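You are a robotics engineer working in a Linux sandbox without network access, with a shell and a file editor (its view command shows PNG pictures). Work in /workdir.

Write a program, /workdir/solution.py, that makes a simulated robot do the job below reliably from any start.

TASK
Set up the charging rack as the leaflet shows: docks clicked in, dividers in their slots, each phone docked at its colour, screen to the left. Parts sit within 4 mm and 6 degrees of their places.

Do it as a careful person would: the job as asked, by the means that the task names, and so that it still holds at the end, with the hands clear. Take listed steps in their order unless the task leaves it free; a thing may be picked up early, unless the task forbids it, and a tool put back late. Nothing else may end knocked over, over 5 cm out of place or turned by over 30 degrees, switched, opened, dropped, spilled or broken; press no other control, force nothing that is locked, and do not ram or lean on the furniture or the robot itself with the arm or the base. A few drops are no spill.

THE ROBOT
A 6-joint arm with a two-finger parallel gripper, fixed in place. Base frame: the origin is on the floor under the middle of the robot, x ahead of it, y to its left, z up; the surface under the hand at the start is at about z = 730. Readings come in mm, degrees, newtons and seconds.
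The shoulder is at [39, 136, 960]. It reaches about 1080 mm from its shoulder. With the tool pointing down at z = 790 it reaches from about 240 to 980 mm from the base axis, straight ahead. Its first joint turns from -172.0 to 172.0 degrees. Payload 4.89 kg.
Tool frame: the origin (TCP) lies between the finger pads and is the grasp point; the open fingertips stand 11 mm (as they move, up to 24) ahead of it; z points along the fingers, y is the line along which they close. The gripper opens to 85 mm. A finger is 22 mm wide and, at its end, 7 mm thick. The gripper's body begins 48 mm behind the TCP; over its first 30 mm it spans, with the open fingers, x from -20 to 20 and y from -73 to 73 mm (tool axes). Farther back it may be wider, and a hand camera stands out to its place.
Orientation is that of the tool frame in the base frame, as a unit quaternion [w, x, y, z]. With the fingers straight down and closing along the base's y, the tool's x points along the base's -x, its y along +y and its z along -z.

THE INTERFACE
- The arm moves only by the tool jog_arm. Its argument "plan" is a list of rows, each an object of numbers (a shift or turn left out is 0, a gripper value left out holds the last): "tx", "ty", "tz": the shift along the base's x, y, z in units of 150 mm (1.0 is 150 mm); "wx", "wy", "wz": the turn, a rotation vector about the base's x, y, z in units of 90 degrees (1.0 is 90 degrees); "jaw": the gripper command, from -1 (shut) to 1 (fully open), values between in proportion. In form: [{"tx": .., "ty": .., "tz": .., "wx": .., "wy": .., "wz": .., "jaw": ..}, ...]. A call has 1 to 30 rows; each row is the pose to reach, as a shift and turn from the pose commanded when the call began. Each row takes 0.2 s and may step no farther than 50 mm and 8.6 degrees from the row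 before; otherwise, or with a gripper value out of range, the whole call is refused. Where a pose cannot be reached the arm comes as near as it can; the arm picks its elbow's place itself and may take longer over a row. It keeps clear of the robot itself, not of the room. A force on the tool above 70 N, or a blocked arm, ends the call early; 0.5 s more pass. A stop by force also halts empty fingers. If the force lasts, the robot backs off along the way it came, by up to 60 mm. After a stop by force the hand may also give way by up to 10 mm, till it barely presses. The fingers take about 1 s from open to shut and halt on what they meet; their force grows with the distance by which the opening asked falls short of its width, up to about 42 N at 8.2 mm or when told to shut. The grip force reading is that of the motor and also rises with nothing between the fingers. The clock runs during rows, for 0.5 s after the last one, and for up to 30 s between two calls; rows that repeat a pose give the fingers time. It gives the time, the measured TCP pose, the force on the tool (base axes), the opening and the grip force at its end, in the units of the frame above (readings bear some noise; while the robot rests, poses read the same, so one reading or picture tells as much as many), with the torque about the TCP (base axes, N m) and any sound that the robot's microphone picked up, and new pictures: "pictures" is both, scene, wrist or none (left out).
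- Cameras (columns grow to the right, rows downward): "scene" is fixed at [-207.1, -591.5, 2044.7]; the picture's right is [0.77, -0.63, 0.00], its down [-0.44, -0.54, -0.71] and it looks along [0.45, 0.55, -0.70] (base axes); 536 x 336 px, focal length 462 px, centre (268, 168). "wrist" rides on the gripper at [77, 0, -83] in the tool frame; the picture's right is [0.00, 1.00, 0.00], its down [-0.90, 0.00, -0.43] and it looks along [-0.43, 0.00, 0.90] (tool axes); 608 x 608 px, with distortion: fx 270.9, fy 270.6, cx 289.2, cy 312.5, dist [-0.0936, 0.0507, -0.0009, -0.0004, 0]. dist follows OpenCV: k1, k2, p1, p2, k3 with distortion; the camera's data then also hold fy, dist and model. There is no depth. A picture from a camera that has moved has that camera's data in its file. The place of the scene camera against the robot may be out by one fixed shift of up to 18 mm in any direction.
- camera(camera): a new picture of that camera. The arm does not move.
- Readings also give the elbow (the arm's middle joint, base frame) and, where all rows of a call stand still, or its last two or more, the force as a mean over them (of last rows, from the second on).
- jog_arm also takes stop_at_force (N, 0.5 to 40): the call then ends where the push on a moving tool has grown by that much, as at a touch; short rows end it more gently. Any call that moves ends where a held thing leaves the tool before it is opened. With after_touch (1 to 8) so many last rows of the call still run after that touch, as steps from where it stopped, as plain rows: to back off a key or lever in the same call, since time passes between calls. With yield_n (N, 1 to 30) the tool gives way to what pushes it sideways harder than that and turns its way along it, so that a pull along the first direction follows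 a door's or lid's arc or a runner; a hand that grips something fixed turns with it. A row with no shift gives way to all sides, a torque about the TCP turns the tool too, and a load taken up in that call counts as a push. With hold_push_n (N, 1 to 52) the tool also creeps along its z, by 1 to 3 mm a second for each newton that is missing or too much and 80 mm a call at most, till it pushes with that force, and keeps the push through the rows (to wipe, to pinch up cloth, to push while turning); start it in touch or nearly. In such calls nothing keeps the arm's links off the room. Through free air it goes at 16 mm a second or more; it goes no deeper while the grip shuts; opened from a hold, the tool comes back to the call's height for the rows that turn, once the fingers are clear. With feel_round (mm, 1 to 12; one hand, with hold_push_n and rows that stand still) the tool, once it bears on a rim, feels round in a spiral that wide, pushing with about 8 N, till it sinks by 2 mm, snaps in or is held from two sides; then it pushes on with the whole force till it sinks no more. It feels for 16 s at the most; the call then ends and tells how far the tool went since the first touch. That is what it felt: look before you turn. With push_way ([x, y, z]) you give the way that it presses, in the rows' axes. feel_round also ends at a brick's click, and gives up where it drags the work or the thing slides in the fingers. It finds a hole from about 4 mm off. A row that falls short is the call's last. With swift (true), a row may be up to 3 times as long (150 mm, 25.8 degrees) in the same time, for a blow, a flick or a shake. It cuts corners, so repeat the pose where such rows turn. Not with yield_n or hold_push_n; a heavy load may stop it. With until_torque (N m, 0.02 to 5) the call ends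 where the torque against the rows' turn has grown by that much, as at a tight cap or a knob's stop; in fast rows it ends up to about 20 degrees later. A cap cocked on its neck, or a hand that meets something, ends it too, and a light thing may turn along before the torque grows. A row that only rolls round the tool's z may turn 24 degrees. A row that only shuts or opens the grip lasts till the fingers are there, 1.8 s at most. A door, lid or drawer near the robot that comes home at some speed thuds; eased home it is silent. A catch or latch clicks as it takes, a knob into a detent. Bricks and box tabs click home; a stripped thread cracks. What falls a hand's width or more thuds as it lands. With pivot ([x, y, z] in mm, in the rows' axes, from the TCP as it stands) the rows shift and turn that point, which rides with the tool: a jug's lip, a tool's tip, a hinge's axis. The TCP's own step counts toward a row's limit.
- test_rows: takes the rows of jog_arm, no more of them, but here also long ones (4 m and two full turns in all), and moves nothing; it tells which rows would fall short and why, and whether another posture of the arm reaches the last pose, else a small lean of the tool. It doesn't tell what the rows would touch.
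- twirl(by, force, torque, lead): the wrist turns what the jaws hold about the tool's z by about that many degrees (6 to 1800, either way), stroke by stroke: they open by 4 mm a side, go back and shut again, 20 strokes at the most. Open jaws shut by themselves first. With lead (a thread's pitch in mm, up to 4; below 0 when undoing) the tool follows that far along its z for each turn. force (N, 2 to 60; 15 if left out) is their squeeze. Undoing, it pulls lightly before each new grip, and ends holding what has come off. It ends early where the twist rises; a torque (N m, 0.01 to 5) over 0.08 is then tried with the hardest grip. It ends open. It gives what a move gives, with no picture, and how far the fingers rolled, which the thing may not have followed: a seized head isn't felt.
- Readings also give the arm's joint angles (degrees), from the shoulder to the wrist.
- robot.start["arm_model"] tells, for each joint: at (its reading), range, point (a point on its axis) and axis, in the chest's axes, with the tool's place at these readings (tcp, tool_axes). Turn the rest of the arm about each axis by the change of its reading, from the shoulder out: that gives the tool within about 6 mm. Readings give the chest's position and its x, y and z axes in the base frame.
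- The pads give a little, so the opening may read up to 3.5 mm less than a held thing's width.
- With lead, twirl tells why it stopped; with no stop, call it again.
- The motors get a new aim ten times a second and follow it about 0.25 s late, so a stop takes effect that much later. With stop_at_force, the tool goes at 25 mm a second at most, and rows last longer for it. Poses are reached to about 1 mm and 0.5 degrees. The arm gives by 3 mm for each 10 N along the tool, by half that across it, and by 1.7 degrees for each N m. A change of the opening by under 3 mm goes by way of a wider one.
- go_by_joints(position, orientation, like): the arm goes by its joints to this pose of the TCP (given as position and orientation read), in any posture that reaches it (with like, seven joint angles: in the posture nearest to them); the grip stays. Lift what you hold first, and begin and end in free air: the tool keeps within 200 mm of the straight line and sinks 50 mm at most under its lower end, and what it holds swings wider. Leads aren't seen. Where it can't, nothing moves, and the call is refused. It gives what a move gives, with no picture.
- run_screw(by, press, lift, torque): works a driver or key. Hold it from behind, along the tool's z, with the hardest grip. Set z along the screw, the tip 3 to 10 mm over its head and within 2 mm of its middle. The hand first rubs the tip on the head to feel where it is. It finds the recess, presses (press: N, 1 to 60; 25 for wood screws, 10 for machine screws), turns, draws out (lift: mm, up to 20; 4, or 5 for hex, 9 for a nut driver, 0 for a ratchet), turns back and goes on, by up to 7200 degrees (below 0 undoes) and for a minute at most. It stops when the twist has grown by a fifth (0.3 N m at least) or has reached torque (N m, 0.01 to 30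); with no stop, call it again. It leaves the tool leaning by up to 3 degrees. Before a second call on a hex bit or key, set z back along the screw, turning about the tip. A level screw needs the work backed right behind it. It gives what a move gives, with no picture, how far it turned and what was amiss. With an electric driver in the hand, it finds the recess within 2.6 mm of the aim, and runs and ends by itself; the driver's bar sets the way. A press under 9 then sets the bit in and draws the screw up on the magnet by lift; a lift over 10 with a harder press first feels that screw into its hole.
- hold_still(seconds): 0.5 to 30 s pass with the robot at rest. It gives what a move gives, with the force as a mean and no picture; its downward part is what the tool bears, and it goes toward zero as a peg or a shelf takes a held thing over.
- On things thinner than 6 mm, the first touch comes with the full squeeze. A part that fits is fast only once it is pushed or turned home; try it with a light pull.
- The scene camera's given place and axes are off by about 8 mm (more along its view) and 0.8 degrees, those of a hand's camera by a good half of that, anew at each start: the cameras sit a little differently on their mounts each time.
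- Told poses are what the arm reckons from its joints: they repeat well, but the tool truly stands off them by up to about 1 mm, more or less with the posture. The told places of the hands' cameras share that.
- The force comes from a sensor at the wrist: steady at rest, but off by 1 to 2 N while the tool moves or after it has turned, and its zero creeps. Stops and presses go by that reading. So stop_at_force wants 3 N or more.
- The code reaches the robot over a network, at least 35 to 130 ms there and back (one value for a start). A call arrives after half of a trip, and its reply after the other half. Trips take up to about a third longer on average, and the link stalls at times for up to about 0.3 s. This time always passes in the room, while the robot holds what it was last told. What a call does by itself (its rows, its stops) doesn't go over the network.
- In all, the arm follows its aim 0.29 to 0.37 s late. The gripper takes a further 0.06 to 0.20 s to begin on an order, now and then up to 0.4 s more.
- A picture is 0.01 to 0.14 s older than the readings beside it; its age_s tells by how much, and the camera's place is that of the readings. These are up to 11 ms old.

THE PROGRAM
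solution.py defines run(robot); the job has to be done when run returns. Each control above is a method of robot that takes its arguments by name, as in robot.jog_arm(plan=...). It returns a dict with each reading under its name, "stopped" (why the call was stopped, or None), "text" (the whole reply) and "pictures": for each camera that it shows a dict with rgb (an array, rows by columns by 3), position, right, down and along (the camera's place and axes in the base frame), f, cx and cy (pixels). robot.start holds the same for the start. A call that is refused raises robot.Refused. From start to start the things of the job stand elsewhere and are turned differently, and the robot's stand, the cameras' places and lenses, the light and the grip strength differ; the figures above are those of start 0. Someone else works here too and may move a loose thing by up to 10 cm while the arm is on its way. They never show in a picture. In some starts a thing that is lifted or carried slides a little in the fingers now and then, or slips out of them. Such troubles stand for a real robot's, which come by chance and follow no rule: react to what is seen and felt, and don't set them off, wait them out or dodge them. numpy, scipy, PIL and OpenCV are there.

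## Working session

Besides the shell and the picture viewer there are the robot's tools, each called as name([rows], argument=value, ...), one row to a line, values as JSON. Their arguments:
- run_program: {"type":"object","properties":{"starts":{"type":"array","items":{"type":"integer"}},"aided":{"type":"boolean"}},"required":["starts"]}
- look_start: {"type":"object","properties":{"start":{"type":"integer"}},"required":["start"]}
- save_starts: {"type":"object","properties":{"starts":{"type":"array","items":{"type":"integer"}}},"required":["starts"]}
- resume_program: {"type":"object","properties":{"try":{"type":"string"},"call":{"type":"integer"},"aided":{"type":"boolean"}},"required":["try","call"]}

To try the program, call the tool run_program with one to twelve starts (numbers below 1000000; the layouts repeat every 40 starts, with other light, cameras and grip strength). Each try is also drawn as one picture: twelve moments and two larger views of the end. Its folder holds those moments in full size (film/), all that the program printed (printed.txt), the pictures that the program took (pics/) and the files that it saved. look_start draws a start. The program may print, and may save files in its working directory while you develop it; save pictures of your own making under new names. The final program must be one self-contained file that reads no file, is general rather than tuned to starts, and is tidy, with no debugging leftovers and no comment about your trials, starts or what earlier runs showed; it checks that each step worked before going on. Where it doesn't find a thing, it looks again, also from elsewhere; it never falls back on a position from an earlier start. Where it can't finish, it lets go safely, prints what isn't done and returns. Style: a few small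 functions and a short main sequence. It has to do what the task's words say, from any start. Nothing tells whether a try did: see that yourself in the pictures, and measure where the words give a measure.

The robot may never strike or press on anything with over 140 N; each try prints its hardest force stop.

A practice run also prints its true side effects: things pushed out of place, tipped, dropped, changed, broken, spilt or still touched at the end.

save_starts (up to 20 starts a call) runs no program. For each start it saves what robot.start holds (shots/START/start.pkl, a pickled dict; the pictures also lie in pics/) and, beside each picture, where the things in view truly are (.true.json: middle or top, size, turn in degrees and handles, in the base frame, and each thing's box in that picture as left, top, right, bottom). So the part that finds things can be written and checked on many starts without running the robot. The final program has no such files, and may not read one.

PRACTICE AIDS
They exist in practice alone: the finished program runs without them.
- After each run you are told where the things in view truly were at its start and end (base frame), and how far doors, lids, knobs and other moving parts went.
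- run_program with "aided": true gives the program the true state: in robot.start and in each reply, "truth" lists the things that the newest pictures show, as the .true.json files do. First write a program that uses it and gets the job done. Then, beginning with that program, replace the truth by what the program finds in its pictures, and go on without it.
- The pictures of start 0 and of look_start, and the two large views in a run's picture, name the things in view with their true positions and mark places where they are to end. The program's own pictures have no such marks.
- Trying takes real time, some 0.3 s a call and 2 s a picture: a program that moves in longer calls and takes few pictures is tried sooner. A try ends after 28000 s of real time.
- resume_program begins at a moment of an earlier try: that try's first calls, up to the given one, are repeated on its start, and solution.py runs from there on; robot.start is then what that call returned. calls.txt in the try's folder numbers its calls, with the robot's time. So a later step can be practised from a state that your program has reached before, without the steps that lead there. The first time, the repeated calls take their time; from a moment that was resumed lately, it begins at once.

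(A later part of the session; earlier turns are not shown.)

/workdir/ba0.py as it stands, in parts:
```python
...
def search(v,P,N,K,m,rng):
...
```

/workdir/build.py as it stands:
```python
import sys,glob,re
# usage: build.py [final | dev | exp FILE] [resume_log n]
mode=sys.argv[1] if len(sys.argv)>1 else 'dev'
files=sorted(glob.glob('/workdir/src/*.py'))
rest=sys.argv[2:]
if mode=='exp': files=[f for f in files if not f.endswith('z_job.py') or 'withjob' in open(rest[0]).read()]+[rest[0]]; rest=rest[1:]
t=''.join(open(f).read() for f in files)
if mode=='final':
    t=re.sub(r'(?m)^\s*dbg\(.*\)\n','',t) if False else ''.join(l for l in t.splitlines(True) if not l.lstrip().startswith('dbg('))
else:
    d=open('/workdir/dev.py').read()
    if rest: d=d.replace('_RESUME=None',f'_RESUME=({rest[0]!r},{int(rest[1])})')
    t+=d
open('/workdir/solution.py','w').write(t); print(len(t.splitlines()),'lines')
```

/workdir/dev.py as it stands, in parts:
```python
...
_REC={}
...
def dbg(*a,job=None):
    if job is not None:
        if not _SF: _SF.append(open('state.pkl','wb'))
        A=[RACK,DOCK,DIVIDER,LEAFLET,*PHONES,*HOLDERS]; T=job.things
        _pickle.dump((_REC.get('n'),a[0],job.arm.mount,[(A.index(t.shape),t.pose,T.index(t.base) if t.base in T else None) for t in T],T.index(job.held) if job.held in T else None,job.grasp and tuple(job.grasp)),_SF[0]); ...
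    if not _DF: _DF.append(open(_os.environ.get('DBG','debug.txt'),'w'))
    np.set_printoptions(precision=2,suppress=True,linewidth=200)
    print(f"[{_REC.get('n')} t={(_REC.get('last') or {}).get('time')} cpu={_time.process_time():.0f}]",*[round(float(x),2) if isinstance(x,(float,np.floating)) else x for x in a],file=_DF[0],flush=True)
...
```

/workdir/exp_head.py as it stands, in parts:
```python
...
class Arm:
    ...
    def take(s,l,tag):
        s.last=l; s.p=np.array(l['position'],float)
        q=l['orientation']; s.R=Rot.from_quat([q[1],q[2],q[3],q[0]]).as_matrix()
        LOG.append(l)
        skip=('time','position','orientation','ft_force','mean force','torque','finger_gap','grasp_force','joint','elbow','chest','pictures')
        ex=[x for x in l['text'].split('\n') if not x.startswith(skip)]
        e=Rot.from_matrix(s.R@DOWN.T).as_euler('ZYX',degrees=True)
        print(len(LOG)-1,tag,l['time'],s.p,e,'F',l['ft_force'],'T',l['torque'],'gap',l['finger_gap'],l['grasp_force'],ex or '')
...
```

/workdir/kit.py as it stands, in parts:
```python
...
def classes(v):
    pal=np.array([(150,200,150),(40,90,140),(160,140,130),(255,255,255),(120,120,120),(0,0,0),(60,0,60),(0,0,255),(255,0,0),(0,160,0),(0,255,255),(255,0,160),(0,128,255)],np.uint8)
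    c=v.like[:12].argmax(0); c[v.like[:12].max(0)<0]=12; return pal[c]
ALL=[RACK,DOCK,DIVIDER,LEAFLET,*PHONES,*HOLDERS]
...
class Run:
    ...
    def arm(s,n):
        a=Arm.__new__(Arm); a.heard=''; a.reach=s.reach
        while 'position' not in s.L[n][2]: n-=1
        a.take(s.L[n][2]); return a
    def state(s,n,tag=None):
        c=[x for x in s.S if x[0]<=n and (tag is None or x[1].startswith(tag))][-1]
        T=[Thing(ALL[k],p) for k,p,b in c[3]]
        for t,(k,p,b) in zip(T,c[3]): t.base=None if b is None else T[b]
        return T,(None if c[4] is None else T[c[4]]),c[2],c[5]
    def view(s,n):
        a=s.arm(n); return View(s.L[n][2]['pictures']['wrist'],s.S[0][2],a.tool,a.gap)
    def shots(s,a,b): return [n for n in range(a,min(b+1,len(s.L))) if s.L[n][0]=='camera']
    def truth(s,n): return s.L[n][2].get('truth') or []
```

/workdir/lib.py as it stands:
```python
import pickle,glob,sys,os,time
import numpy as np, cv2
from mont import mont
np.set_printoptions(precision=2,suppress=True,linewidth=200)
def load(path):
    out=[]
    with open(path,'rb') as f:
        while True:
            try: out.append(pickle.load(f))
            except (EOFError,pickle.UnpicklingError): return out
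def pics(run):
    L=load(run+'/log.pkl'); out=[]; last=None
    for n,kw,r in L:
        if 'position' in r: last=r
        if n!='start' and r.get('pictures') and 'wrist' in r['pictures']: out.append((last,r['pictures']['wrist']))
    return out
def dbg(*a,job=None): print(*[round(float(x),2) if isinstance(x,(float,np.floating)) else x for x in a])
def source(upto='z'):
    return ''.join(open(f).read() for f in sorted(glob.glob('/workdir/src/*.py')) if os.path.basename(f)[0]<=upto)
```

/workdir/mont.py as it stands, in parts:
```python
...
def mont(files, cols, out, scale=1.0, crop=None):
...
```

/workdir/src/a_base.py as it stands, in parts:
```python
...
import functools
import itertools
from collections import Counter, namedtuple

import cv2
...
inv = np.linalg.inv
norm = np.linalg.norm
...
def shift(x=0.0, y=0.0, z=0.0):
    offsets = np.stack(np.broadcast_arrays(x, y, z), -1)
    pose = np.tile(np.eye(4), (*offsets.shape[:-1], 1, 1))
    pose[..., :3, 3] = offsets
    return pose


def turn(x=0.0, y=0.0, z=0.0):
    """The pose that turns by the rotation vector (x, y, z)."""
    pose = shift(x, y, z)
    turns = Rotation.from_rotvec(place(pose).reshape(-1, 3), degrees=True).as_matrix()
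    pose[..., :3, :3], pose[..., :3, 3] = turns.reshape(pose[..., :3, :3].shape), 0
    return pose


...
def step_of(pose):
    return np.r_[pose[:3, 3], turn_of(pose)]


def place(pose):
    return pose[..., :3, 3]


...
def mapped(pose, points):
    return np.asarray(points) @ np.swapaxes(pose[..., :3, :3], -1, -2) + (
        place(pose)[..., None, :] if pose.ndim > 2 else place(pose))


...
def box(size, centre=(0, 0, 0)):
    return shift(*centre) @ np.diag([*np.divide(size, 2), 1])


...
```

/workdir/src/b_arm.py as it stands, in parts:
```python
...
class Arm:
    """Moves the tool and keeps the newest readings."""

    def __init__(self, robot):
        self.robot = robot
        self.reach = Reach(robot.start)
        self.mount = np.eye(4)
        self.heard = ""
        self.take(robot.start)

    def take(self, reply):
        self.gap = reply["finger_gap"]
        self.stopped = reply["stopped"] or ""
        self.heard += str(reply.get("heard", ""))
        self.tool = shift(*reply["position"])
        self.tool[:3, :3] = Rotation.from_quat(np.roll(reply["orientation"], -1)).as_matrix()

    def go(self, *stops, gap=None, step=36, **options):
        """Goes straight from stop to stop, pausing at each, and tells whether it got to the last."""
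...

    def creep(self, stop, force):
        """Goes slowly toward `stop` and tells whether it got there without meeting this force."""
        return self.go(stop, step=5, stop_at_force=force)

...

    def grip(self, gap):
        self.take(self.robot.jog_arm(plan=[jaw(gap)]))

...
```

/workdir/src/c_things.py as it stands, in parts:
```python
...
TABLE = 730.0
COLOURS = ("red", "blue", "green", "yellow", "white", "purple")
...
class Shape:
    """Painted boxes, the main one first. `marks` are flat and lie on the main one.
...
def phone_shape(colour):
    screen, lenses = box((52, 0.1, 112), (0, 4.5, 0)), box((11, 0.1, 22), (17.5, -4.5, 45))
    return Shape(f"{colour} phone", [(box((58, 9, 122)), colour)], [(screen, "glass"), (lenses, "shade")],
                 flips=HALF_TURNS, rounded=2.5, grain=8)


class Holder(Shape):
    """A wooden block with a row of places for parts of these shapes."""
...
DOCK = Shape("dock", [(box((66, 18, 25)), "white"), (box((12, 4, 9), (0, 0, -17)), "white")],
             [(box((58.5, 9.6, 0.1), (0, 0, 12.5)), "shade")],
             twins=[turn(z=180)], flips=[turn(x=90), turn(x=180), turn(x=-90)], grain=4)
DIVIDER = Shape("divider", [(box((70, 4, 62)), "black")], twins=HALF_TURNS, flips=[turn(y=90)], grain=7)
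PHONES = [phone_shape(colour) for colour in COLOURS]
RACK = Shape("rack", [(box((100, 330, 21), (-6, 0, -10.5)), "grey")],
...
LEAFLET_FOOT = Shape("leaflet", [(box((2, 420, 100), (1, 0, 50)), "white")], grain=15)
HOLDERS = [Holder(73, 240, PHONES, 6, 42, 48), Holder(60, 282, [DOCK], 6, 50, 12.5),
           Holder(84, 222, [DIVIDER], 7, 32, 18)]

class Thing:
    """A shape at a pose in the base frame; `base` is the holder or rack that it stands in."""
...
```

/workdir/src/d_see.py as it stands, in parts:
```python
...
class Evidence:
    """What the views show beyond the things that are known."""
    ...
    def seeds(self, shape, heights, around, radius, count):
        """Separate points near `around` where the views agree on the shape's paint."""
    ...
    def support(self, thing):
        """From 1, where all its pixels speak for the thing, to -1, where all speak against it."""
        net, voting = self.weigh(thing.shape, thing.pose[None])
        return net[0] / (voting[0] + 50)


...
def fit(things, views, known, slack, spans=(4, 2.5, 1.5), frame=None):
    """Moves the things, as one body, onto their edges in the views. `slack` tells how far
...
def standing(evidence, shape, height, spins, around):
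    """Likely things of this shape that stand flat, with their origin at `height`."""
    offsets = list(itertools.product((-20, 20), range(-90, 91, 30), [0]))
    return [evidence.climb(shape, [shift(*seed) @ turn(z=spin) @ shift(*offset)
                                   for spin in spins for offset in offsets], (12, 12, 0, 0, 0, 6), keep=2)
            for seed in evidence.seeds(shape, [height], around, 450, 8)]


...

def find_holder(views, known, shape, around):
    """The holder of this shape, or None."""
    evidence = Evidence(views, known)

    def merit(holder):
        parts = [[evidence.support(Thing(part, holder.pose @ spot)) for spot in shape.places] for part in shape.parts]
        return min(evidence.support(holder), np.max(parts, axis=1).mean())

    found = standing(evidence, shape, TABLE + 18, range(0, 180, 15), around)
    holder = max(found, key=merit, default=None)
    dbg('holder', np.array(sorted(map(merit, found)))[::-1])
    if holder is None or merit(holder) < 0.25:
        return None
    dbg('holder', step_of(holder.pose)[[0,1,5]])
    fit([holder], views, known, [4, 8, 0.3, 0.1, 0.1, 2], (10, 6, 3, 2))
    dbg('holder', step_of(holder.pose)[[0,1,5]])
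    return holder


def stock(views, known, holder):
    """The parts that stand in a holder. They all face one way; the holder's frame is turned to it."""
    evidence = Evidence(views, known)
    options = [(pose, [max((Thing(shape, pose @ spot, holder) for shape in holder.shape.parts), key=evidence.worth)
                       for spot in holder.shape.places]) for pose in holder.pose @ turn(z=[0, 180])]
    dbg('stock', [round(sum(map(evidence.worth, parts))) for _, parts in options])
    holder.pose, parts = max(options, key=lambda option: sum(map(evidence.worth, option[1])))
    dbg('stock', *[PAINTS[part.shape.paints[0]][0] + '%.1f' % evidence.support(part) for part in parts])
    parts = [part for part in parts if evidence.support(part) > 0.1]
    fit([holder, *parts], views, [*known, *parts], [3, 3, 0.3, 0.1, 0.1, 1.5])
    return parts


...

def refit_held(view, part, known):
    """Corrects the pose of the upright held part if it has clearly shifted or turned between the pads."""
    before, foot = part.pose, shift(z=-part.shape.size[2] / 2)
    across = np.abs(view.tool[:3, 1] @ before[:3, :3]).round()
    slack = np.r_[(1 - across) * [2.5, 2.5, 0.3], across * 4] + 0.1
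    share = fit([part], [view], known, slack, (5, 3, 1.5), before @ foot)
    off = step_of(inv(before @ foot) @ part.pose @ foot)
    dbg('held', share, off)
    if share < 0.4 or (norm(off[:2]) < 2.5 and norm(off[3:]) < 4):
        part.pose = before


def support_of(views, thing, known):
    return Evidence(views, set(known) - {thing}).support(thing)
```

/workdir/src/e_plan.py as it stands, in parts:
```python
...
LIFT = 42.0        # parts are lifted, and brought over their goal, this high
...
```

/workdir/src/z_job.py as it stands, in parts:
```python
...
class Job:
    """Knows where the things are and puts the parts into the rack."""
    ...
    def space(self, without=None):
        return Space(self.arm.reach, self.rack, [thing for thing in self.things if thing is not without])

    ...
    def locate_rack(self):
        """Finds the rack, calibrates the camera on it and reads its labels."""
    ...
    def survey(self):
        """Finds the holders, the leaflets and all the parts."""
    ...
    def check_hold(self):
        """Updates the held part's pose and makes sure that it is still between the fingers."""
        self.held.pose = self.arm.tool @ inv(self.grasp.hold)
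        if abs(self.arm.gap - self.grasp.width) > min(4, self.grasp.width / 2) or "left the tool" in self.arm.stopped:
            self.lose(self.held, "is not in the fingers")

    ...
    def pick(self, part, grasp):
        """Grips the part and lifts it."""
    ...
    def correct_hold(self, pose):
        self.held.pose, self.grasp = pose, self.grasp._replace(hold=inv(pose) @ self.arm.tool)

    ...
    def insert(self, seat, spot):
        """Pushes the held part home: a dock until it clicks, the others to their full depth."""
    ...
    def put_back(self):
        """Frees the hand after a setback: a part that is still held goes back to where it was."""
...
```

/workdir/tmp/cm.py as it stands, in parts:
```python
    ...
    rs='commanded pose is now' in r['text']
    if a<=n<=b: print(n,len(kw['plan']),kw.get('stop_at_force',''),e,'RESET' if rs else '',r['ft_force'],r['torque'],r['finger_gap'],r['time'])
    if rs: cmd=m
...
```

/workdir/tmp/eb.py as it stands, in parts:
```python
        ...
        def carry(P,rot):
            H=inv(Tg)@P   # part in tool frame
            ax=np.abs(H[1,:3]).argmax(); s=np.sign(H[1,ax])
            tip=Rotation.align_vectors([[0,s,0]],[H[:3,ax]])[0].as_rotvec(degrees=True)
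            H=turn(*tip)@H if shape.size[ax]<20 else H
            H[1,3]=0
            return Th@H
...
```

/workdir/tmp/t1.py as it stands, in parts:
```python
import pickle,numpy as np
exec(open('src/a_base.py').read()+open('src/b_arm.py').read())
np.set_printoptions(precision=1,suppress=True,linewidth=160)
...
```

```bash
cd /workdir && cat > tmp/h1.py <<'E'
from kit import *
R=Run('012_start166'); V=[R.view(n) for n in R.shots(16,25)]
ims=[cv2.resize(v.image[...,::-1].astype(np.uint8),(456,456)) for v in V[:5]]
ims2=[cv2.resize(classes(v),(456,456),interpolation=0) for v in V[:3]]
mont(ims[:3]+ims2,3,'tmp/m.png')
T=R.state(33)[0]
ev=Evidence(V,[T[0],T[1]])
print(ev.seeds(HOLDERS[1],[TABLE+18],place(T[0].pose),450,20))
t=Thing(HOLDERS[1],shift(831,381,748)@turn(z=-3)); print(ev.support(t),[ev.support(Thing(DOCK,t.pose@s)) for s in HOLDERS[1].places])
t=Thing(HOLDERS[1],shift(657.5,61.1,748)@turn(z=82.8)); print(ev.support(t),[ev.support(Thing(DOCK,t.pose@s)) for s in HOLDERS[1].places])
E
./py tmp/h1.py
```

```text
[[670.36  55.38 748.  ]
 [835.36 540.38 748.  ]
 [830.36 430.38 748.  ]
 [835.36 480.38 748.  ]
 [825.36 345.38 748.  ]]
0.19396913360450607 [np.float64(0.9774030820727702), np.float64(0.9773558584222177), np.float64(0.9769667336212128), np.float64(0.9757381843017597), np.float64(0.974018602683084), np.float64(-0.9844425904364353)]
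0.6441381389058395 [np.float64(-0.8744700993167148), np.float64(0.06070828131636697), np.float64(0.6506542293492664), np.float64(0.6059056755086585), np.float64(0.7058882151543913), np.float64(0.6328382930872206)]
```

View /workdir/tmp/m.png

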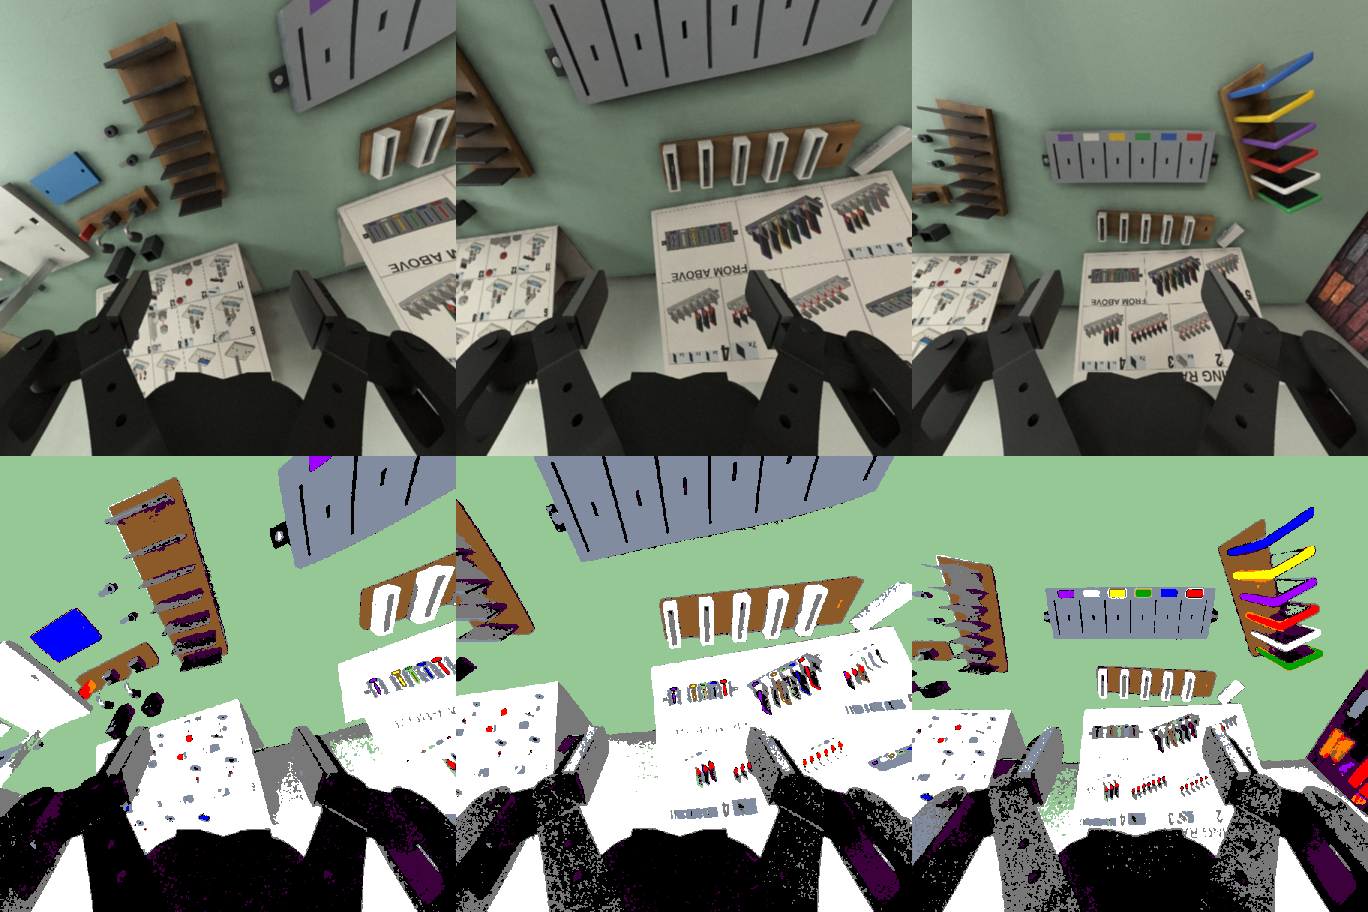

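```bash
cd /workdir && cp -r src tmp/src_v1 && cat > tmp/exp_rim.py <<'E'
# withjob
def run(robot):
    job = Job(robot); arm = job.arm
    job.locate_rack(); job.survey()
    for seat in (job.stages[0][1], job.stages[1][1], job.stages[2][1]):
        parts = [t for t in job.things if t.shape is seat.shape and t.base in job.holders]
        goals = [job.rack.pose @ seat.spot @ twin for twin in seat.shape.twins]
        for part in parts:
            grasp = job.space(part).grasp(part, goals, 2.5)
            if grasp: break
        job.pick(part, grasp); goal = grasp.goal
        e = step_of(inv(job.origin @ grasp.hold) @ arm.tool)
        beside = shift(y=-8) @ goal
        job.carry(shift(z=LIFT) @ beside @ job.grasp.hold)
        arm.go(shift(z=seat.entry - 6) @ beside @ job.grasp.hold, step=2, stop_at_force=4); job.check_hold()
        job.correct_hold(shift(z=goal[2, 3] + seat.entry - job.held.pose[2, 3]) @ job.held.pose)
        arm.go(shift(z=8) @ arm.tool)
        dbg('PART', seat.shape.name, grasp.width)
        for dx, dy in [(0, 0)] + [(0, s * d) for d in (0.8, 1.6, 2.4) for s in (1, -1)] + [(s * d, 0) for d in (0.8, 1.6, 2.4, 3.2) for s in (1, -1)]:
            at = lambda z: shift(dx, dy, seat.entry + z) @ goal @ job.grasp.hold
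            arm.go(shift(z=7) @ arm.tool, at(7)); arm.go(at(3), step=3); arm.go(at(1), step=1)
            def read():
                r = _REC['last']; F = np.array(r.get('mean force', r['ft_force'])); T = np.array(r['torque']) + np.cross(0.16 * arm.tool[:3, 2], r['ft_force'])
                return np.r_[F, T]
            zero = read(); out = []
            for k in range(6):
                arm.take(robot.jog_arm(plan=[{'tz': -1 / 150}] * 3))
                d = read() - zero; p = place(arm.tool) - place(at(0))
                out.append('%d:z%.1f F%.1f T%.2f,%.2f' % (k, p[2], d[2], d[3], d[4]))
                if d[2] > 5.5: break
            tr = [t for t in _REC['last'].get('truth', []) if seat.shape.name in t['name'] and norm(np.array(t['centre']) - place(goal)) < 25]
            dbg('P', dx, dy, ' | '.join(out[1:]), 'lat', p[:2], 'tilt', [t['tilt'] for t in tr])
        arm.go(shift(z=8) @ arm.tool)
        job.check_hold()
        try: job.insert(seat, inv(job.rack.pose) @ goal)
        except Trouble: job.put_back()
E
python build.py exp tmp/exp_rim.py
```

```text
1342 lines
```

run_program(starts=[179,162], aided=true)

```text
start 179: the program ran to its end; ended at 710 s after 437 calls; force stops 0; side effects: none; picture: runs/013_start179/film.png
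truly, at the start (base frame, mm): black divider middle [724.0, 14.0, 766.0], turned -1.0 degrees; black divider middle [756.0, 14.0, 766.0], turned -1.0 degrees; black divider middle [788.0, 13.0, 766.0], turned -1.0 degrees; black divider middle [820.0, 13.0, 766.0], turned -1.0 degrees; black divider middle [852.0, 13.0, 766.0], turned -1.0 degrees; black divider middle [884.0, 12.0, 766.0], turned -1.0 degrees; black divider middle [916.0, 12.0, 766.0], turned -1.0 degrees; small red phone middle [837.0, 540.0, 796.0], turned 5.0 degrees; small blue phone middle [711.0, 528.0, 796.0], turned 5.0 degrees; small green phone middle [920.0, 548.0, 796.0], turned 5.0 degrees; small yellow phone middle [753.0, 532.0, 796.0], turned 5.0 degrees; small white phone middle [879.0, 544.0, 796.0], turned 5.0 degrees; small purple phone middle [795.0, 536.0, 796.0], turned 5.0 degrees; white dock middle [882.0, 445.0, 747.0], turned 127.0 degrees; white dock middle [837.0, 328.0, 756.0], turned -95.0 degrees; white dock middle [833.0, 278.0, 756.0], turned -95.0 degrees
truly, at the end (base frame, mm): black divider middle [730.0, 371.0, 770.0], turned 90.0 degrees; black divider middle [756.0, 14.0, 766.0], turned -1.0 degrees; black divider middle [788.0, 13.0, 766.0], turned -1.0 degrees; black divider middle [820.0, 13.0, 766.0], turned -1.0 degrees; black divider middle [852.0, 13.0, 766.0], turned -1.0 degrees; black divider middle [884.0, 12.0, 766.0], turned -1.0 degrees; black divider middle [916.0, 12.0, 766.0], turned -1.0 degrees; small red phone middle [837.0, 540.0, 796.0], turned 5.0 degrees; small blue phone middle [730.0, 345.0, 820.0], turned -89.0 degrees; small green phone middle [920.0, 548.0, 796.0], turned 5.0 degrees; small yellow phone middle [753.0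, 532.0, 796.0], turned 5.0 degrees; small white phone middle [879.0, 544.0, 796.0], turned 5.0 degrees; small purple phone middle [795.0, 536.0, 796.0], turned 5.0 degrees; white dock middle [882.0, 445.0, 747.0], turned 127.0 degrees; white dock middle [837.0, 328.0, 756.0], turned -95.0 degrees; white dock middle [833.0, 278.0, 756.0], turned -95.0 degrees

start 162: the program ran to its end; ended at 731 s after 445 calls; force stops 0; side effects: none; picture: runs/013_start162/film.png
truly, at the start (base frame, mm): black divider middle [561.0, 21.0, 766.0], turned 0.0 degrees; black divider middle [593.0, 22.0, 766.0], turned 0.0 degrees; black divider middle [625.0, 22.0, 766.0], turned 0.0 degrees; black divider middle [657.0, 22.0, 766.0], turned 0.0 degrees; black divider middle [689.0, 22.0, 766.0], turned 0.0 degrees; black divider middle [721.0, 22.0, 766.0], turned 0.0 degrees; black divider middle [753.0, 22.0, 766.0], turned 0.0 degrees; small red phone middle [799.0, 585.0, 796.0], turned 21.0 degrees; small blue phone middle [682.0, 539.0, 796.0], turned 21.0 degrees; small green phone middle [877.0, 616.0, 796.0], turned 21.0 degrees; small yellow phone middle [721.0, 554.0, 796.0], turned 21.0 degrees; small white phone middle [838.0, 600.0, 796.0], turned 21.0 degrees; small purple phone middle [760.0, 570.0, 796.0], turned 21.0 degrees; white dock middle [821.0, 403.0, 748.0], turned -40.0 degrees; white dock middle [808.0, 313.0, 756.0], turned -82.0 degrees; white dock middle [815.0, 264.0, 756.0], turned -82.0 degrees
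truly, at the end (base frame, mm): black divider middle [680.0, 370.0, 770.0], turned 90.0 degrees; black divider middle [593.0, 22.0, 766.0], turned 0.0 degrees; black divider middle [625.0, 22.0, 766.0], turned 0.0 degrees; black divider middle [657.0, 22.0, 766.0], turned 0.0 degrees; black divider middle [689.0, 22.0, 766.0], turned 0.0 degrees; black divider middle [721.0, 22.0, 766.0], turned 0.0 degrees; black divider middle [753.0, 22.0, 766.0], turned 0.0 degrees; small red phone middle [799.0, 585.0, 796.0], turned 22.0 degrees; small blue phone middle [680.0, 345.0, 820.0], turned -90.0 degrees; small green phone middle [877.0, 616.0, 796.0], turned 22.0 degrees; small yellow phone middle [721.0, 554.0, 796.0], turned 22.0 degrees; small white phone middle [838.0, 600.0, 796.0], turned 22.0 degrees; small purple phone middle [760.0, 570.0, 796.0], turned 22.0 degrees; white dock middle [821.0, 403.0, 748.0], turned -40.0 degrees; white dock middle [680.0, 345.0, 759.0], turned -90.0 degrees; white dock middle [815.0, 264.0, 756.0], turned -82.0 degrees
```

```bash
cd /workdir && cat > tmp/pr.py <<'E'
import re,sys
for l in open(sys.argv[1]+'/debug.txt'):
    if '] PART' in l: print(l.split('] ',1)[1].strip())
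    m=re.search(r'\] P (\S+) (\S+) (.*) lat (.*) tilt (.*)',l)
    if m:
        st=re.findall(r'z(\S+) F(\S+) T(\S+),(\S+)',m[3])
        k=2 if float(m[2]) else 3
        print(m[1],m[2],'F',' '.join('%.0f'%float(s[1]) for s in st),'T',' '.join('%.0f'%(100*float(s[k])) for s in st),'z',st[-1][0] if st else '',m[5])
E
python tmp/pr.py runs/013_start179; python tmp/pr.py runs/013_start162
```

```text
PART dock 18.0
0 0 F 0 2 0 1 1 T -9 -14 -13 -35 -11 z -5.9 []
0 0.8 F 0 0 -0 0 0 T -0 1 2 1 1 z -5.2 []
0 -0.8 F 3 5 7 T -4 -7 -8 z -0.0 []
0 1.6 F 2 5 2 1 1 T -0 -2 -7 -29 -32 z -4.9 []
0 -1.6 F 2 4 6 T 2 0 -2 z -0.2 []
0 2.4 F 3 5 7 T -0 -1 -4 z -0.2 []
0 -2.4 F 3 5 7 T 1 0 -1 z -0.3 []
0.8 0 F 1 2 0 -0 0 T -4 -1 0 9 5 z -5.0 []
-0.8 0 F 1 2 1 2 2 T -21 -55 -65 -60 -62 z -4.6 []
1.6 0 F 2 5 7 T -1 10 20 z -0.3 []
-1.6 0 F 2 5 7 T 3 11 16 z -0.1 []
2.4 0 F 4 6 T 3 12 z -0.1 []
-2.4 0 F 2 4 6 T 4 12 20 z -0.4 []
3.2 0 F 3 5 7 T 2 8 17 z -0.2 []
-3.2 0 F 2 4 6 T 5 12 -17 z -0.1 []
PART divider 4.0
0 0 F -0 1 2 -0 -0 T -1 -16 -15 -6 1 z -4.4 [0]
0 0.8 F -0 2 2 1 1 T -6 -39 -37 -34 -44 z -4.2 [1]
0 -0.8 F 2 4 6 T -1 -1 -6 z 0.1 [0]
0 1.6 F 0 1 0 -0 -0 T -1 -23 -17 -7 -4 z -4.6 [1]
0 -1.6 F 3 5 7 T 0 -0 0 z 0.2 [0]
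0 2.4 F 3 5 7 T -0 -2 -4 z 0.1 [0]
0 -2.4 F 2 5 7 T 3 0 -2 z 0.3 [0]
0.8 0 F 1 2 1 1 1 T 2 5 4 0 1 z -5.0 [0]
-0.8 0 F 0 2 0 0 1 T -23 -35 -23 -45 -76 z -4.8 [0]
1.6 0 F 1 2 0 0 0 T 14 25 10 15 8 z -5.0 [0]
-1.6 0 F 2 5 7 T -2 6 9 z -0.4 [1]
2.4 0 F 4 4 6 T 5 2 13 z 0.2 [0]
-2.4 0 F 3 5 6 T -0 11 13 z -0.7 [1]
3.2 0 F 2 4 6 T -5 8 13 z 0.0 [0]
-3.2 0 F 1 2 5 7 T -3 -4 7 15 z -0.8 [1]
PART blue phone 9.0
0 0 F 1 3 4 6 T 1 25 49 60 z -2.0 [0]
0 0.8 F -0 2 3 6 T 1 -2 -3 11 z -2.5 [0]
0 -0.8 F -0 2 3 6 T 6 16 14 25 z -2.0 [0]
0 1.6 F 1 3 3 6 T -3 -7 -8 -13 z -1.6 [0]
0 -1.6 F 1 2 3 5 7 T 13 14 14 12 22 z -2.1 [0]
0 2.4 F 2 4 5 7 T 1 -0 -2 -3 z -0.1 [0]
0 -2.4 F 1 3 6 T 0 1 1 z -0.2 [0]
0.8 0 F 2 4 3 6 T 12 32 39 91 z -2.0 [0]
-0.8 0 F -1 -1 2 2 -1 T -1 -2 16 21 16 z -5.3 [0]
1.6 0 F 2 4 6 T 2 7 11 z -0.3 [1]
-1.6 0 F -0 0 1 1 0 T 1 2 -11 3 2 z -5.6 [0]
2.4 0 F 0 3 5 8 T -1 3 7 12 z -0.6 [0]
-2.4 0 F 0 0 0 0 -0 T -1 -2 0 1 2 z -5.6 [0]
3.2 0 F 2 4 6 T -1 0 6 z -0.5 [0]
-3.2 0 F -0 -0 1 0 -0 T 0 3 -11 -6 -19 z -4.2 [0]
PART dock 18.0
0 0 F 2 0 1 1 1 T -31 -31 -62 -17 -54 z -5.2 [0]
0 0.8 F 0 0 0 -0 0 T -2 -5 -5 -5 -4 z -4.5 [1]
0 -0.8 F 1 4 6 T -0 -6 31 z -1.1 [1]
0 1.6 F 2 5 7 T 2 -3 -5 z -0.4 [0]
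0 -1.6 F 2 5 7 T -1 -3 -10 z -0.2 [0]
0 2.4 F 2 4 6 T -1 -3 -7 z -0.1 [0]
0 -2.4 F 2 5 7 T 3 -2 -5 z -0.2 [0]
0.8 0 F 0 -0 0 0 0 T 0 -2 -1 -1 1 z -6.0 [0]
-0.8 0 F 3 5 1 1 1 T 3 12 -55 -65 -66 z -4.7 [0]
1.6 0 F 1 3 5 7 T -3 1 6 14 z -0.1 [1]
-1.6 0 F 2 5 7 T 2 11 18 z -0.3 [0]
2.4 0 F 3 5 7 T 3 11 16 z -0.1 [0]
-2.4 0 F 2 5 7 T -2 8 17 z -0.1 [0]
3.2 0 F 2 5 7 T 3 14 19 z -0.2 [0]
-3.2 0 F 3 5 7 T 4 13 19 z -0.2 [0]
PART divider 4.0
0 0 F 1 0 0 0 0 T -21 -12 -5 -3 -3 z -5.6 [0]
0 0.8 F 1 2 1 0 0 T 2 -5 -4 -4 -3 z -4.5 [0]
0 -0.8 F 1 0 0 1 1 T 15 18 8 23 10 z -5.2 [1]
0 1.6 F 3 5 7 T 3 0 -2 z -0.1 [0]
0 -1.6 F 0 3 5 7 T 2 3 -3 -5 z -0.2 [0]
0 2.4 F 1 3 5 7 T -2 -3 -4 -7 z -0.2 [0]
0 -2.4 F 3 5 7 T -3 -7 -11 z -0.2 [0]
0.8 0 F 0 0 0 -0 0 T 0 -0 1 1 0 z -5.8 [0]
-0.8 0 F 2 4 6 T 2 13 28 z -0.3 [0]
1.6 0 F 0 -0 -0 -0 -0 T -2 -2 -1 -1 -0 z -4.8 [0]
-1.6 0 F 3 5 7 T 3 15 23 z -0.3 [0]
2.4 0 F 2 3 5 1 1 T 27 64 85 65 78 z -5.2 [1]
-2.4 0 F 0 2 5 7 T 3 5 16 28 z -0.3 [0]
3.2 0 F 1 3 5 6 T -3 1 14 19 z -0.1 [0]
-3.2 0 F 2 5 6 T -0 9 -10 z -0.2 [0]
PART blue phone 9.0
0 0 F -0 -0 0 0 0 T -0 -0 -4 -36 -21 z -4.8 [1]
0 0.8 F 0 0 1 0 0 T 0 -3 -6 -6 -4 z -4.8 [0]
0 -0.8 F 0 -0 0 -0 0 T 1 3 7 14 26 z -4.9 [0]
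0 1.6 F 0 1 1 4 4 T -3 -10 -26 -21 -75 z -5.5 [0]
0 -1.6 F 3 5 2 0 -0 T -2 -2 39 68 42 z -5.1 [0]
0 2.4 F 3 4 6 T -2 1 -2 z -0.2 [0]
0 -2.4 F 3 5 6 T -4 -5 -2 z -0.4 [0]
0.8 0 F 0 0 0 0 0 T 1 -0 0 0 0 z -5.1 [1]
-0.8 0 F 0 0 -0 -0 -0 T 1 3 2 2 2 z -5.4 [0]
1.6 0 F 0 0 3 0 -0 T 2 8 22 11 8 z -5.3 [1]
-1.6 0 F -0 -0 1 3 5 T -1 -1 -20 -32 -55 z -2.4 [0]
2.4 0 F 1 3 4 6 8 T 11 25 55 49 83 z -2.3 [1]
-2.4 0 F -0 1 3 5 5 T 1 -21 -34 -56 -64 z -2.9 [0]
3.2 0 F 1 4 6 T 5 3 8 z -0.3 [0]
-3.2 0 F 1 3 5 7 T 3 2 13 27 z -0.8 [1]
```

```bash
cd /workdir && cat > tmp/eb2.py <<'E'
from kit import *
import re,pickle
cases=[]
for d in sorted(glob.glob('runs/011_*')+glob.glob('runs/012_*')):
    R=Run(d); lines=open(d+'/debug.txt').read().split('\n')
    grips=[int(re.match(r'\[(\d+)',l)[1]) for l in lines if '] gripped' in l]
    rack0=R.S[0][3][0][1]; truerack=np.round(place(rack0)[:2]/10)*10
    for g in grips:
        hov=[s for s in R.S if s[0]>g and s[1].startswith('at hover')]
        if not hov or any(g<g2<hov[0][0] for g2 in grips): continue
        n=hov[0][0]; bp=[s for s in R.S if s[0]<g and s[1].startswith('before pick')][-1]; i=hov[0][4]
        if i is None or i>=len(bp[3]) or bp[3][i][2] is None: continue
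        shape=ALL[bp[3][i][0]]; Th=R.arm(n).tool
        tr=[t for t in R.truth(n) if shape.name in t['name'] and norm(np.array(t['centre'])-place(Th))<75 and t['tilt']<2 and t['centre'][2]>775]
        if not tr: continue
        cases.append((d[5:],bp,i,R.view(bp[0]),R.arm(g).tool,Th,np.array(tr[0]['centre'][:2])-truerack,rack0,hov[0][5][1]))
def evaluate(label,how,swap={}):
    out={}
    for d,bp,i,view,Tg,Th,true,rack0,width in cases:
        T=[Thing(swap.get(ALL[k],ALL[k]),p) for k,p,b in bp[3]]
        for t,(k,p,b) in zip(T,bp[3]): t.base=None if b is None else T[b]
        part=T[i]; how(part,view,T)
        H=inv(Tg)@part.pose; H[1,3]=0; B=Th@H
        e=mapped(inv(rack0),place(B))[:2]-true
        along=-(e@Th[:2,0])/norm(Th[:2,0]); out.setdefault(part.shape.name[-5:]+('W' if width>30 else ''),[]).append((along,e@Th[:2,1]))
    print(label,*['%s n%d %s sd %s'%(k,len(v),np.mean(v,0),np.std(v,0)) for k,v in out.items()],sep=' | ')
def std(slack=(1.5,1.5,0.7,0.05,0.05,0.7),who='all'):
    def how(part,view,T):
        G=[part.base]+[t for t in T if t.base is part.base]
        if who=='all': fit(G,[view],T,slack,frame=shift(*place(part.pose)))
        elif who=='part': fit([part],[view],T,slack,frame=shift(*place(part.pose)))
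        elif who=='holder':
            s=part.base.pose; fit([part.base],[view],T,slack,frame=shift(*place(part.pose))); part.pose=part.base.pose@inv(s)@part.pose
    return how
evaluate('none',lambda *a:0); evaluate('std',std()); evaluate('part',std(who='part')); evaluate('holder',std(who='holder'))
evaluate('z0.1',std((1.5,1.5,0.1,0.05,0.05,0.7))); evaluate('z2',std((1.5,1.5,2,0.05,0.05,0.7)))
def ph(r,c):
    s=phone_shape(c); return Shape(s.name,[(s.boxes[0],c)],[(s.boxes[1],'glass'),(s.boxes[2],'shade')],rounded=r,grain=8)
for rd,rp in ((0.8,1.5),(1.6,3.5)):
    sw={DIVIDER:Shape("divider", [(box((70, 4, 62)), "black")],rounded=rd,grain=7),**{p:ph(rp,c) for p,c in zip(PHONES,COLOURS)}}
    evaluate('round %s %s'%(rd,rp),std(),sw)
E
time ./py tmp/eb2.py
```

```text
none | dock n14 [0.25 0.22] sd [0.42 0.53] | vider n39 [0.54 0.08] sd [0.96 0.45] | phoneW n4 [-0.85  0.21] sd [0.59 0.44] | phone n7 [-0.18  0.44] sd [0.56 0.37]
std | dock n14 [0.48 0.22] sd [0.36 0.52] | vider n39 [0.7  0.08] sd [0.72 0.45] | phoneW n4 [-0.78  0.21] sd [0.39 0.44] | phone n7 [-0.52  0.44] sd [0.73 0.37]
part | dock n14 [0.3  0.22] sd [0.35 0.53] | vider n39 [-0.14  0.08] sd [0.83 0.45] | phoneW n4 [-0.71  0.21] sd [0.23 0.44] | phone n7 [-0.82  0.44] sd [0.57 0.37]
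holder | dock n14 [0.43 0.22] sd [0.62 0.53] | vider n39 [0.91 0.08] sd [0.75 0.44] | phoneW n4 [-0.86  0.21] sd [0.59 0.44] | phone n7 [-0.2   0.44] sd [0.81 0.37]
z0.1 | dock n14 [0.42 0.22] sd [0.36 0.53] | vider n39 [0.68 0.08] sd [0.74 0.44] | phoneW n4 [-0.72  0.21] sd [0.33 0.44] | phone n7 [-0.53  0.44] sd [0.73 0.37]
z2 | dock n14 [0.49 0.22] sd [0.37 0.52] | vider n39 [0.7  0.08] sd [0.7  0.45] | phoneW n4 [-0.8   0.22] sd [0.4  0.44] | phone n7 [-0.51  0.44] sd [0.72 0.37]
round 0.8 1.5 | dock n14 [0.48 0.22] sd [0.36 0.52] | vider n39 [0.53 0.08] sd [0.72 0.45] | phoneW n4 [-0.46  0.21] sd [0.6  0.44] | phone n7 [-0.21  0.44] sd [0.76 0.37]
round 1.6 3.5 | dock n14 [0.48 0.22] sd [0.36 0.52] | vider n39 [0.43 0.08] sd [0.75 0.45] | phoneW n4 [-1.03  0.22] sd [0.3  0.44] | phone n7 [-0.77  0.44] sd [0.77 0.37]
real	1m23.213s
user	1m20.081s
sys	0m2.982s
```

```bash
cd /workdir && python - <<'E'
import re
def sub(f,a,b,cnt=1):
    t=open(f).read(); assert t.count(a)>=1,(f,a); open(f,'w').write(t.replace(a,b,cnt))
def between(f,a,b,new):
    t=open(f).read(); i=t.index(a); j=t.index(b,i) if b else len(t); open(f,'w').write(t[:i]+new+t[j:])
f='src/b_arm.py'
sub(f,'        self.heard = ""\n','        self.clicked = True\n')
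sub(f,'''        self.heard += str(reply.get("heard", ""))\n''','''        for sound in re.findall("snap|pop", str(reply.get("heard"))):
            self.clicked = sound == "snap"
''')
between(f,'    def creep(','    def grip(','''    def creep(self, *stops, force, step=5):
        """Goes slowly and tells whether it got to the last stop without meeting this force."""
        return self.go(*stops, step=step, stop_at_force=force)

''')
sub(f,'"""Moves the tool and keeps the newest readings."""','"""Moves the tool and keeps the newest readings. `clicked` tells whether\n    a dock was last heard to snap in rather than to pop out."""')
sub('src/a_base.py','import itertools\n','import itertools\nimport re\n')
f='src/c_things.py'
sub(f,'rounded=2.5','rounded=1.8')
sub(f,'flips=[turn(y=90)], grain=7)','flips=[turn(y=90)],\n                rounded=0.8, grain=7)')
sub(f,'''HOLDERS = [Holder(73, 240, PHONES, 6, 42, 48), Holder(60, 282, [DOCK], 6, 50, 12.5),
           Holder(84, 222, [DIVIDER], 7, 32, 18)]''','''HOLDERS = [Holder(73, 240, PHONES, 6, 42, 48), Holder(60, 282, [DOCK], 6, 50, 12.5),
           Holder(84, 222, [DIVIDER], 7, 32, 18)]''')
f='src/d_see.py'
between(f,'def find_holder(','def stock(','''def find_holder(views, known, shape, around):
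    """The holder of this shape, or None."""
    evidence = Evidence(views, known)

    def merits(holder):
        parts = np.array([[evidence.support(Thing(part, holder.pose @ spot)) for spot in shape.places]
                          for part in shape.parts])
        return evidence.support(holder), np.sort(parts, axis=1)[:, -(3 if len(parts) == 1 else 1):].mean()

    found = standing(evidence, shape, TABLE + 18, range(0, 180, 15), around)
    holder = max(found, key=lambda holder: sum(merits(holder)), default=None)
    dbg('holder', *sorted([np.round(merits(h), 2).tolist() + place(h.pose)[:2].round().tolist() for h in found], key=lambda m: -m[0] - m[1]))
    if holder is None or min(merits(holder)) < 0.2:
        return None
    fit([holder], views, known, [4, 8, 0.3, 0.1, 0.1, 2], (10, 6, 3, 2))
    return holder


''')
between(f,'def refit_held(','def support_of(','')
E
ls runs | tr '\n' ' '; cat tmp/p1.py | head -40; cat reach0.py | head -30
```

```text
002_start1 004_start0 005_start0 006_start0 007_start41 007_start42 007_start43 007_start44 008_start0 009_start36 010_start100 010_start103 010_start105 010_start111 010_start113 010_start117 010_start82 010_start85 010_start86 010_start90 010_start97 010_start99 011_start120 011_start126 011_start139 011_start157 012_start161 012_start162 012_start166 012_start179 013_start162 013_start179 import os; os.environ['UPTO']='z'
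from kit import *
import kit
from reach0 import things
K=pickle.load(open('tmp/known.pkl','rb'))
for r in sorted(K)[:int(sys.argv[1])]:
    st=load(r+'/log.pkl')[0][2]
    class R: start=st
    job=Job(R); job.things=unpack(K[r]); job.rack=job.things[0]
    for t in job.things[4:]:
        t.base=next((h for h in job.things[1:4] if t.shape in h.shape.parts),None)
    print(r); tool=overview()
    for seat in job.seats:
        t0=time.time()
        try: part,g,direct=job.choose(seat)
        except Trouble as e: print('  ',e); continue
        t1=time.time()
        pre=part.pose@g.hold@shift(z=-STAND_OFF)
        w1=job.space().route(tool,pre,hand_boxes(g.opening),18)
        a=shift(z=LIFT)@part.pose@g.hold; b=shift(y=-8,z=LIFT)@g.goal@g.hold
        load_=inv(part.pose@g.hold)@shift(z=[[0],[-9],[-18]])@part.solids
        w2=job.space(part).route(a,b,np.concatenate([hand_boxes(g.width),*load_]),9)
        print('  ',part.shape.name,place(part.pose).round(),direct,g.width,g.opening,place(g.hold).round(),job.arm.reach.angles(a).round(),job.arm.reach.angles(b).round(),len(w1),[tuple(place(w).round().astype(int).tolist()) for w in [a,*w2]],round(t1-t0,1),round(time.time()-t1,1))
        part.pose=g.goal; part.base=job.rack; seat.part=part; tool=g.goal@g.hold@shift(z=-STAND_OFF)
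import json,pickle,numpy as np
from scipy.spatial.transform import Rotation as Rot
np.set_printoptions(precision=1,suppress=True,linewidth=160)
def things(s):
    T={}
    for c in ['scene','wrist']:
        for t in json.load(open(f'shots/{s}/pics/000_{c}.true.json'))['things']: T[(t['name'],tuple(t['centre']))]=t
    return list(T.values())
def stretch(p,z):
    W=p-242*z-np.array([60,0,960.]); r=np.hypot(*W[:2]); a=np.arctan2(W[1],W[0])-np.arcsin(134.5/r)
    n=np.array([-np.sin(a),np.cos(a),0]); o=np.cross(z,n); o/=np.linalg.norm(o)
    return np.linalg.norm(W-134.5*n-100*o)
if __name__=='__main__':
  for s in (0,1,2):
    m=pickle.load(open(f'shots/{s}/start.pkl','rb'))['arm_model']; P=np.array(m['point']);A=np.array(m['axis'])
    n=A[1]; f=lambda v:np.linalg.norm(v-n*(v@n))
    print(f(P[3]-P[1]),f(P[4]-P[3]),(P[6]-P[0])@n,f(P[6]-P[4]),(np.array(m['tcp'])-P[5])@A[6],(P[6]-P[5])@A[5],m['range'])
  for s in range(40):
    out=[]
    for t in things(s):
        c=np.array(t['centre'],float); c[2]=t['foot_top_z'][1]
        if stretch(c,np.array([0,0,-1.]))>805:
            res=[]
            for yaw in (t['yaw'],t['yaw']+90):
                ax=np.array([np.cos(np.radians(yaw)),np.sin(np.radians(yaw)),0]); need=None
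                for tilt in sorted(range(-60,61,2),key=abs):
                    if stretch(c,Rot.from_rotvec(ax*np.radians(tilt)).apply([0,0,-1.]))<808: need=tilt;break
                res.append(need)
            out.append(f"{t['name'][-11:]} {c[:2]} y{t['yaw']} t{t['tilt']} str{stretch(c,np.array([0,0,-1.])):.0f} {res}")
    if out: print(s,*out,sep='\n   ')
```

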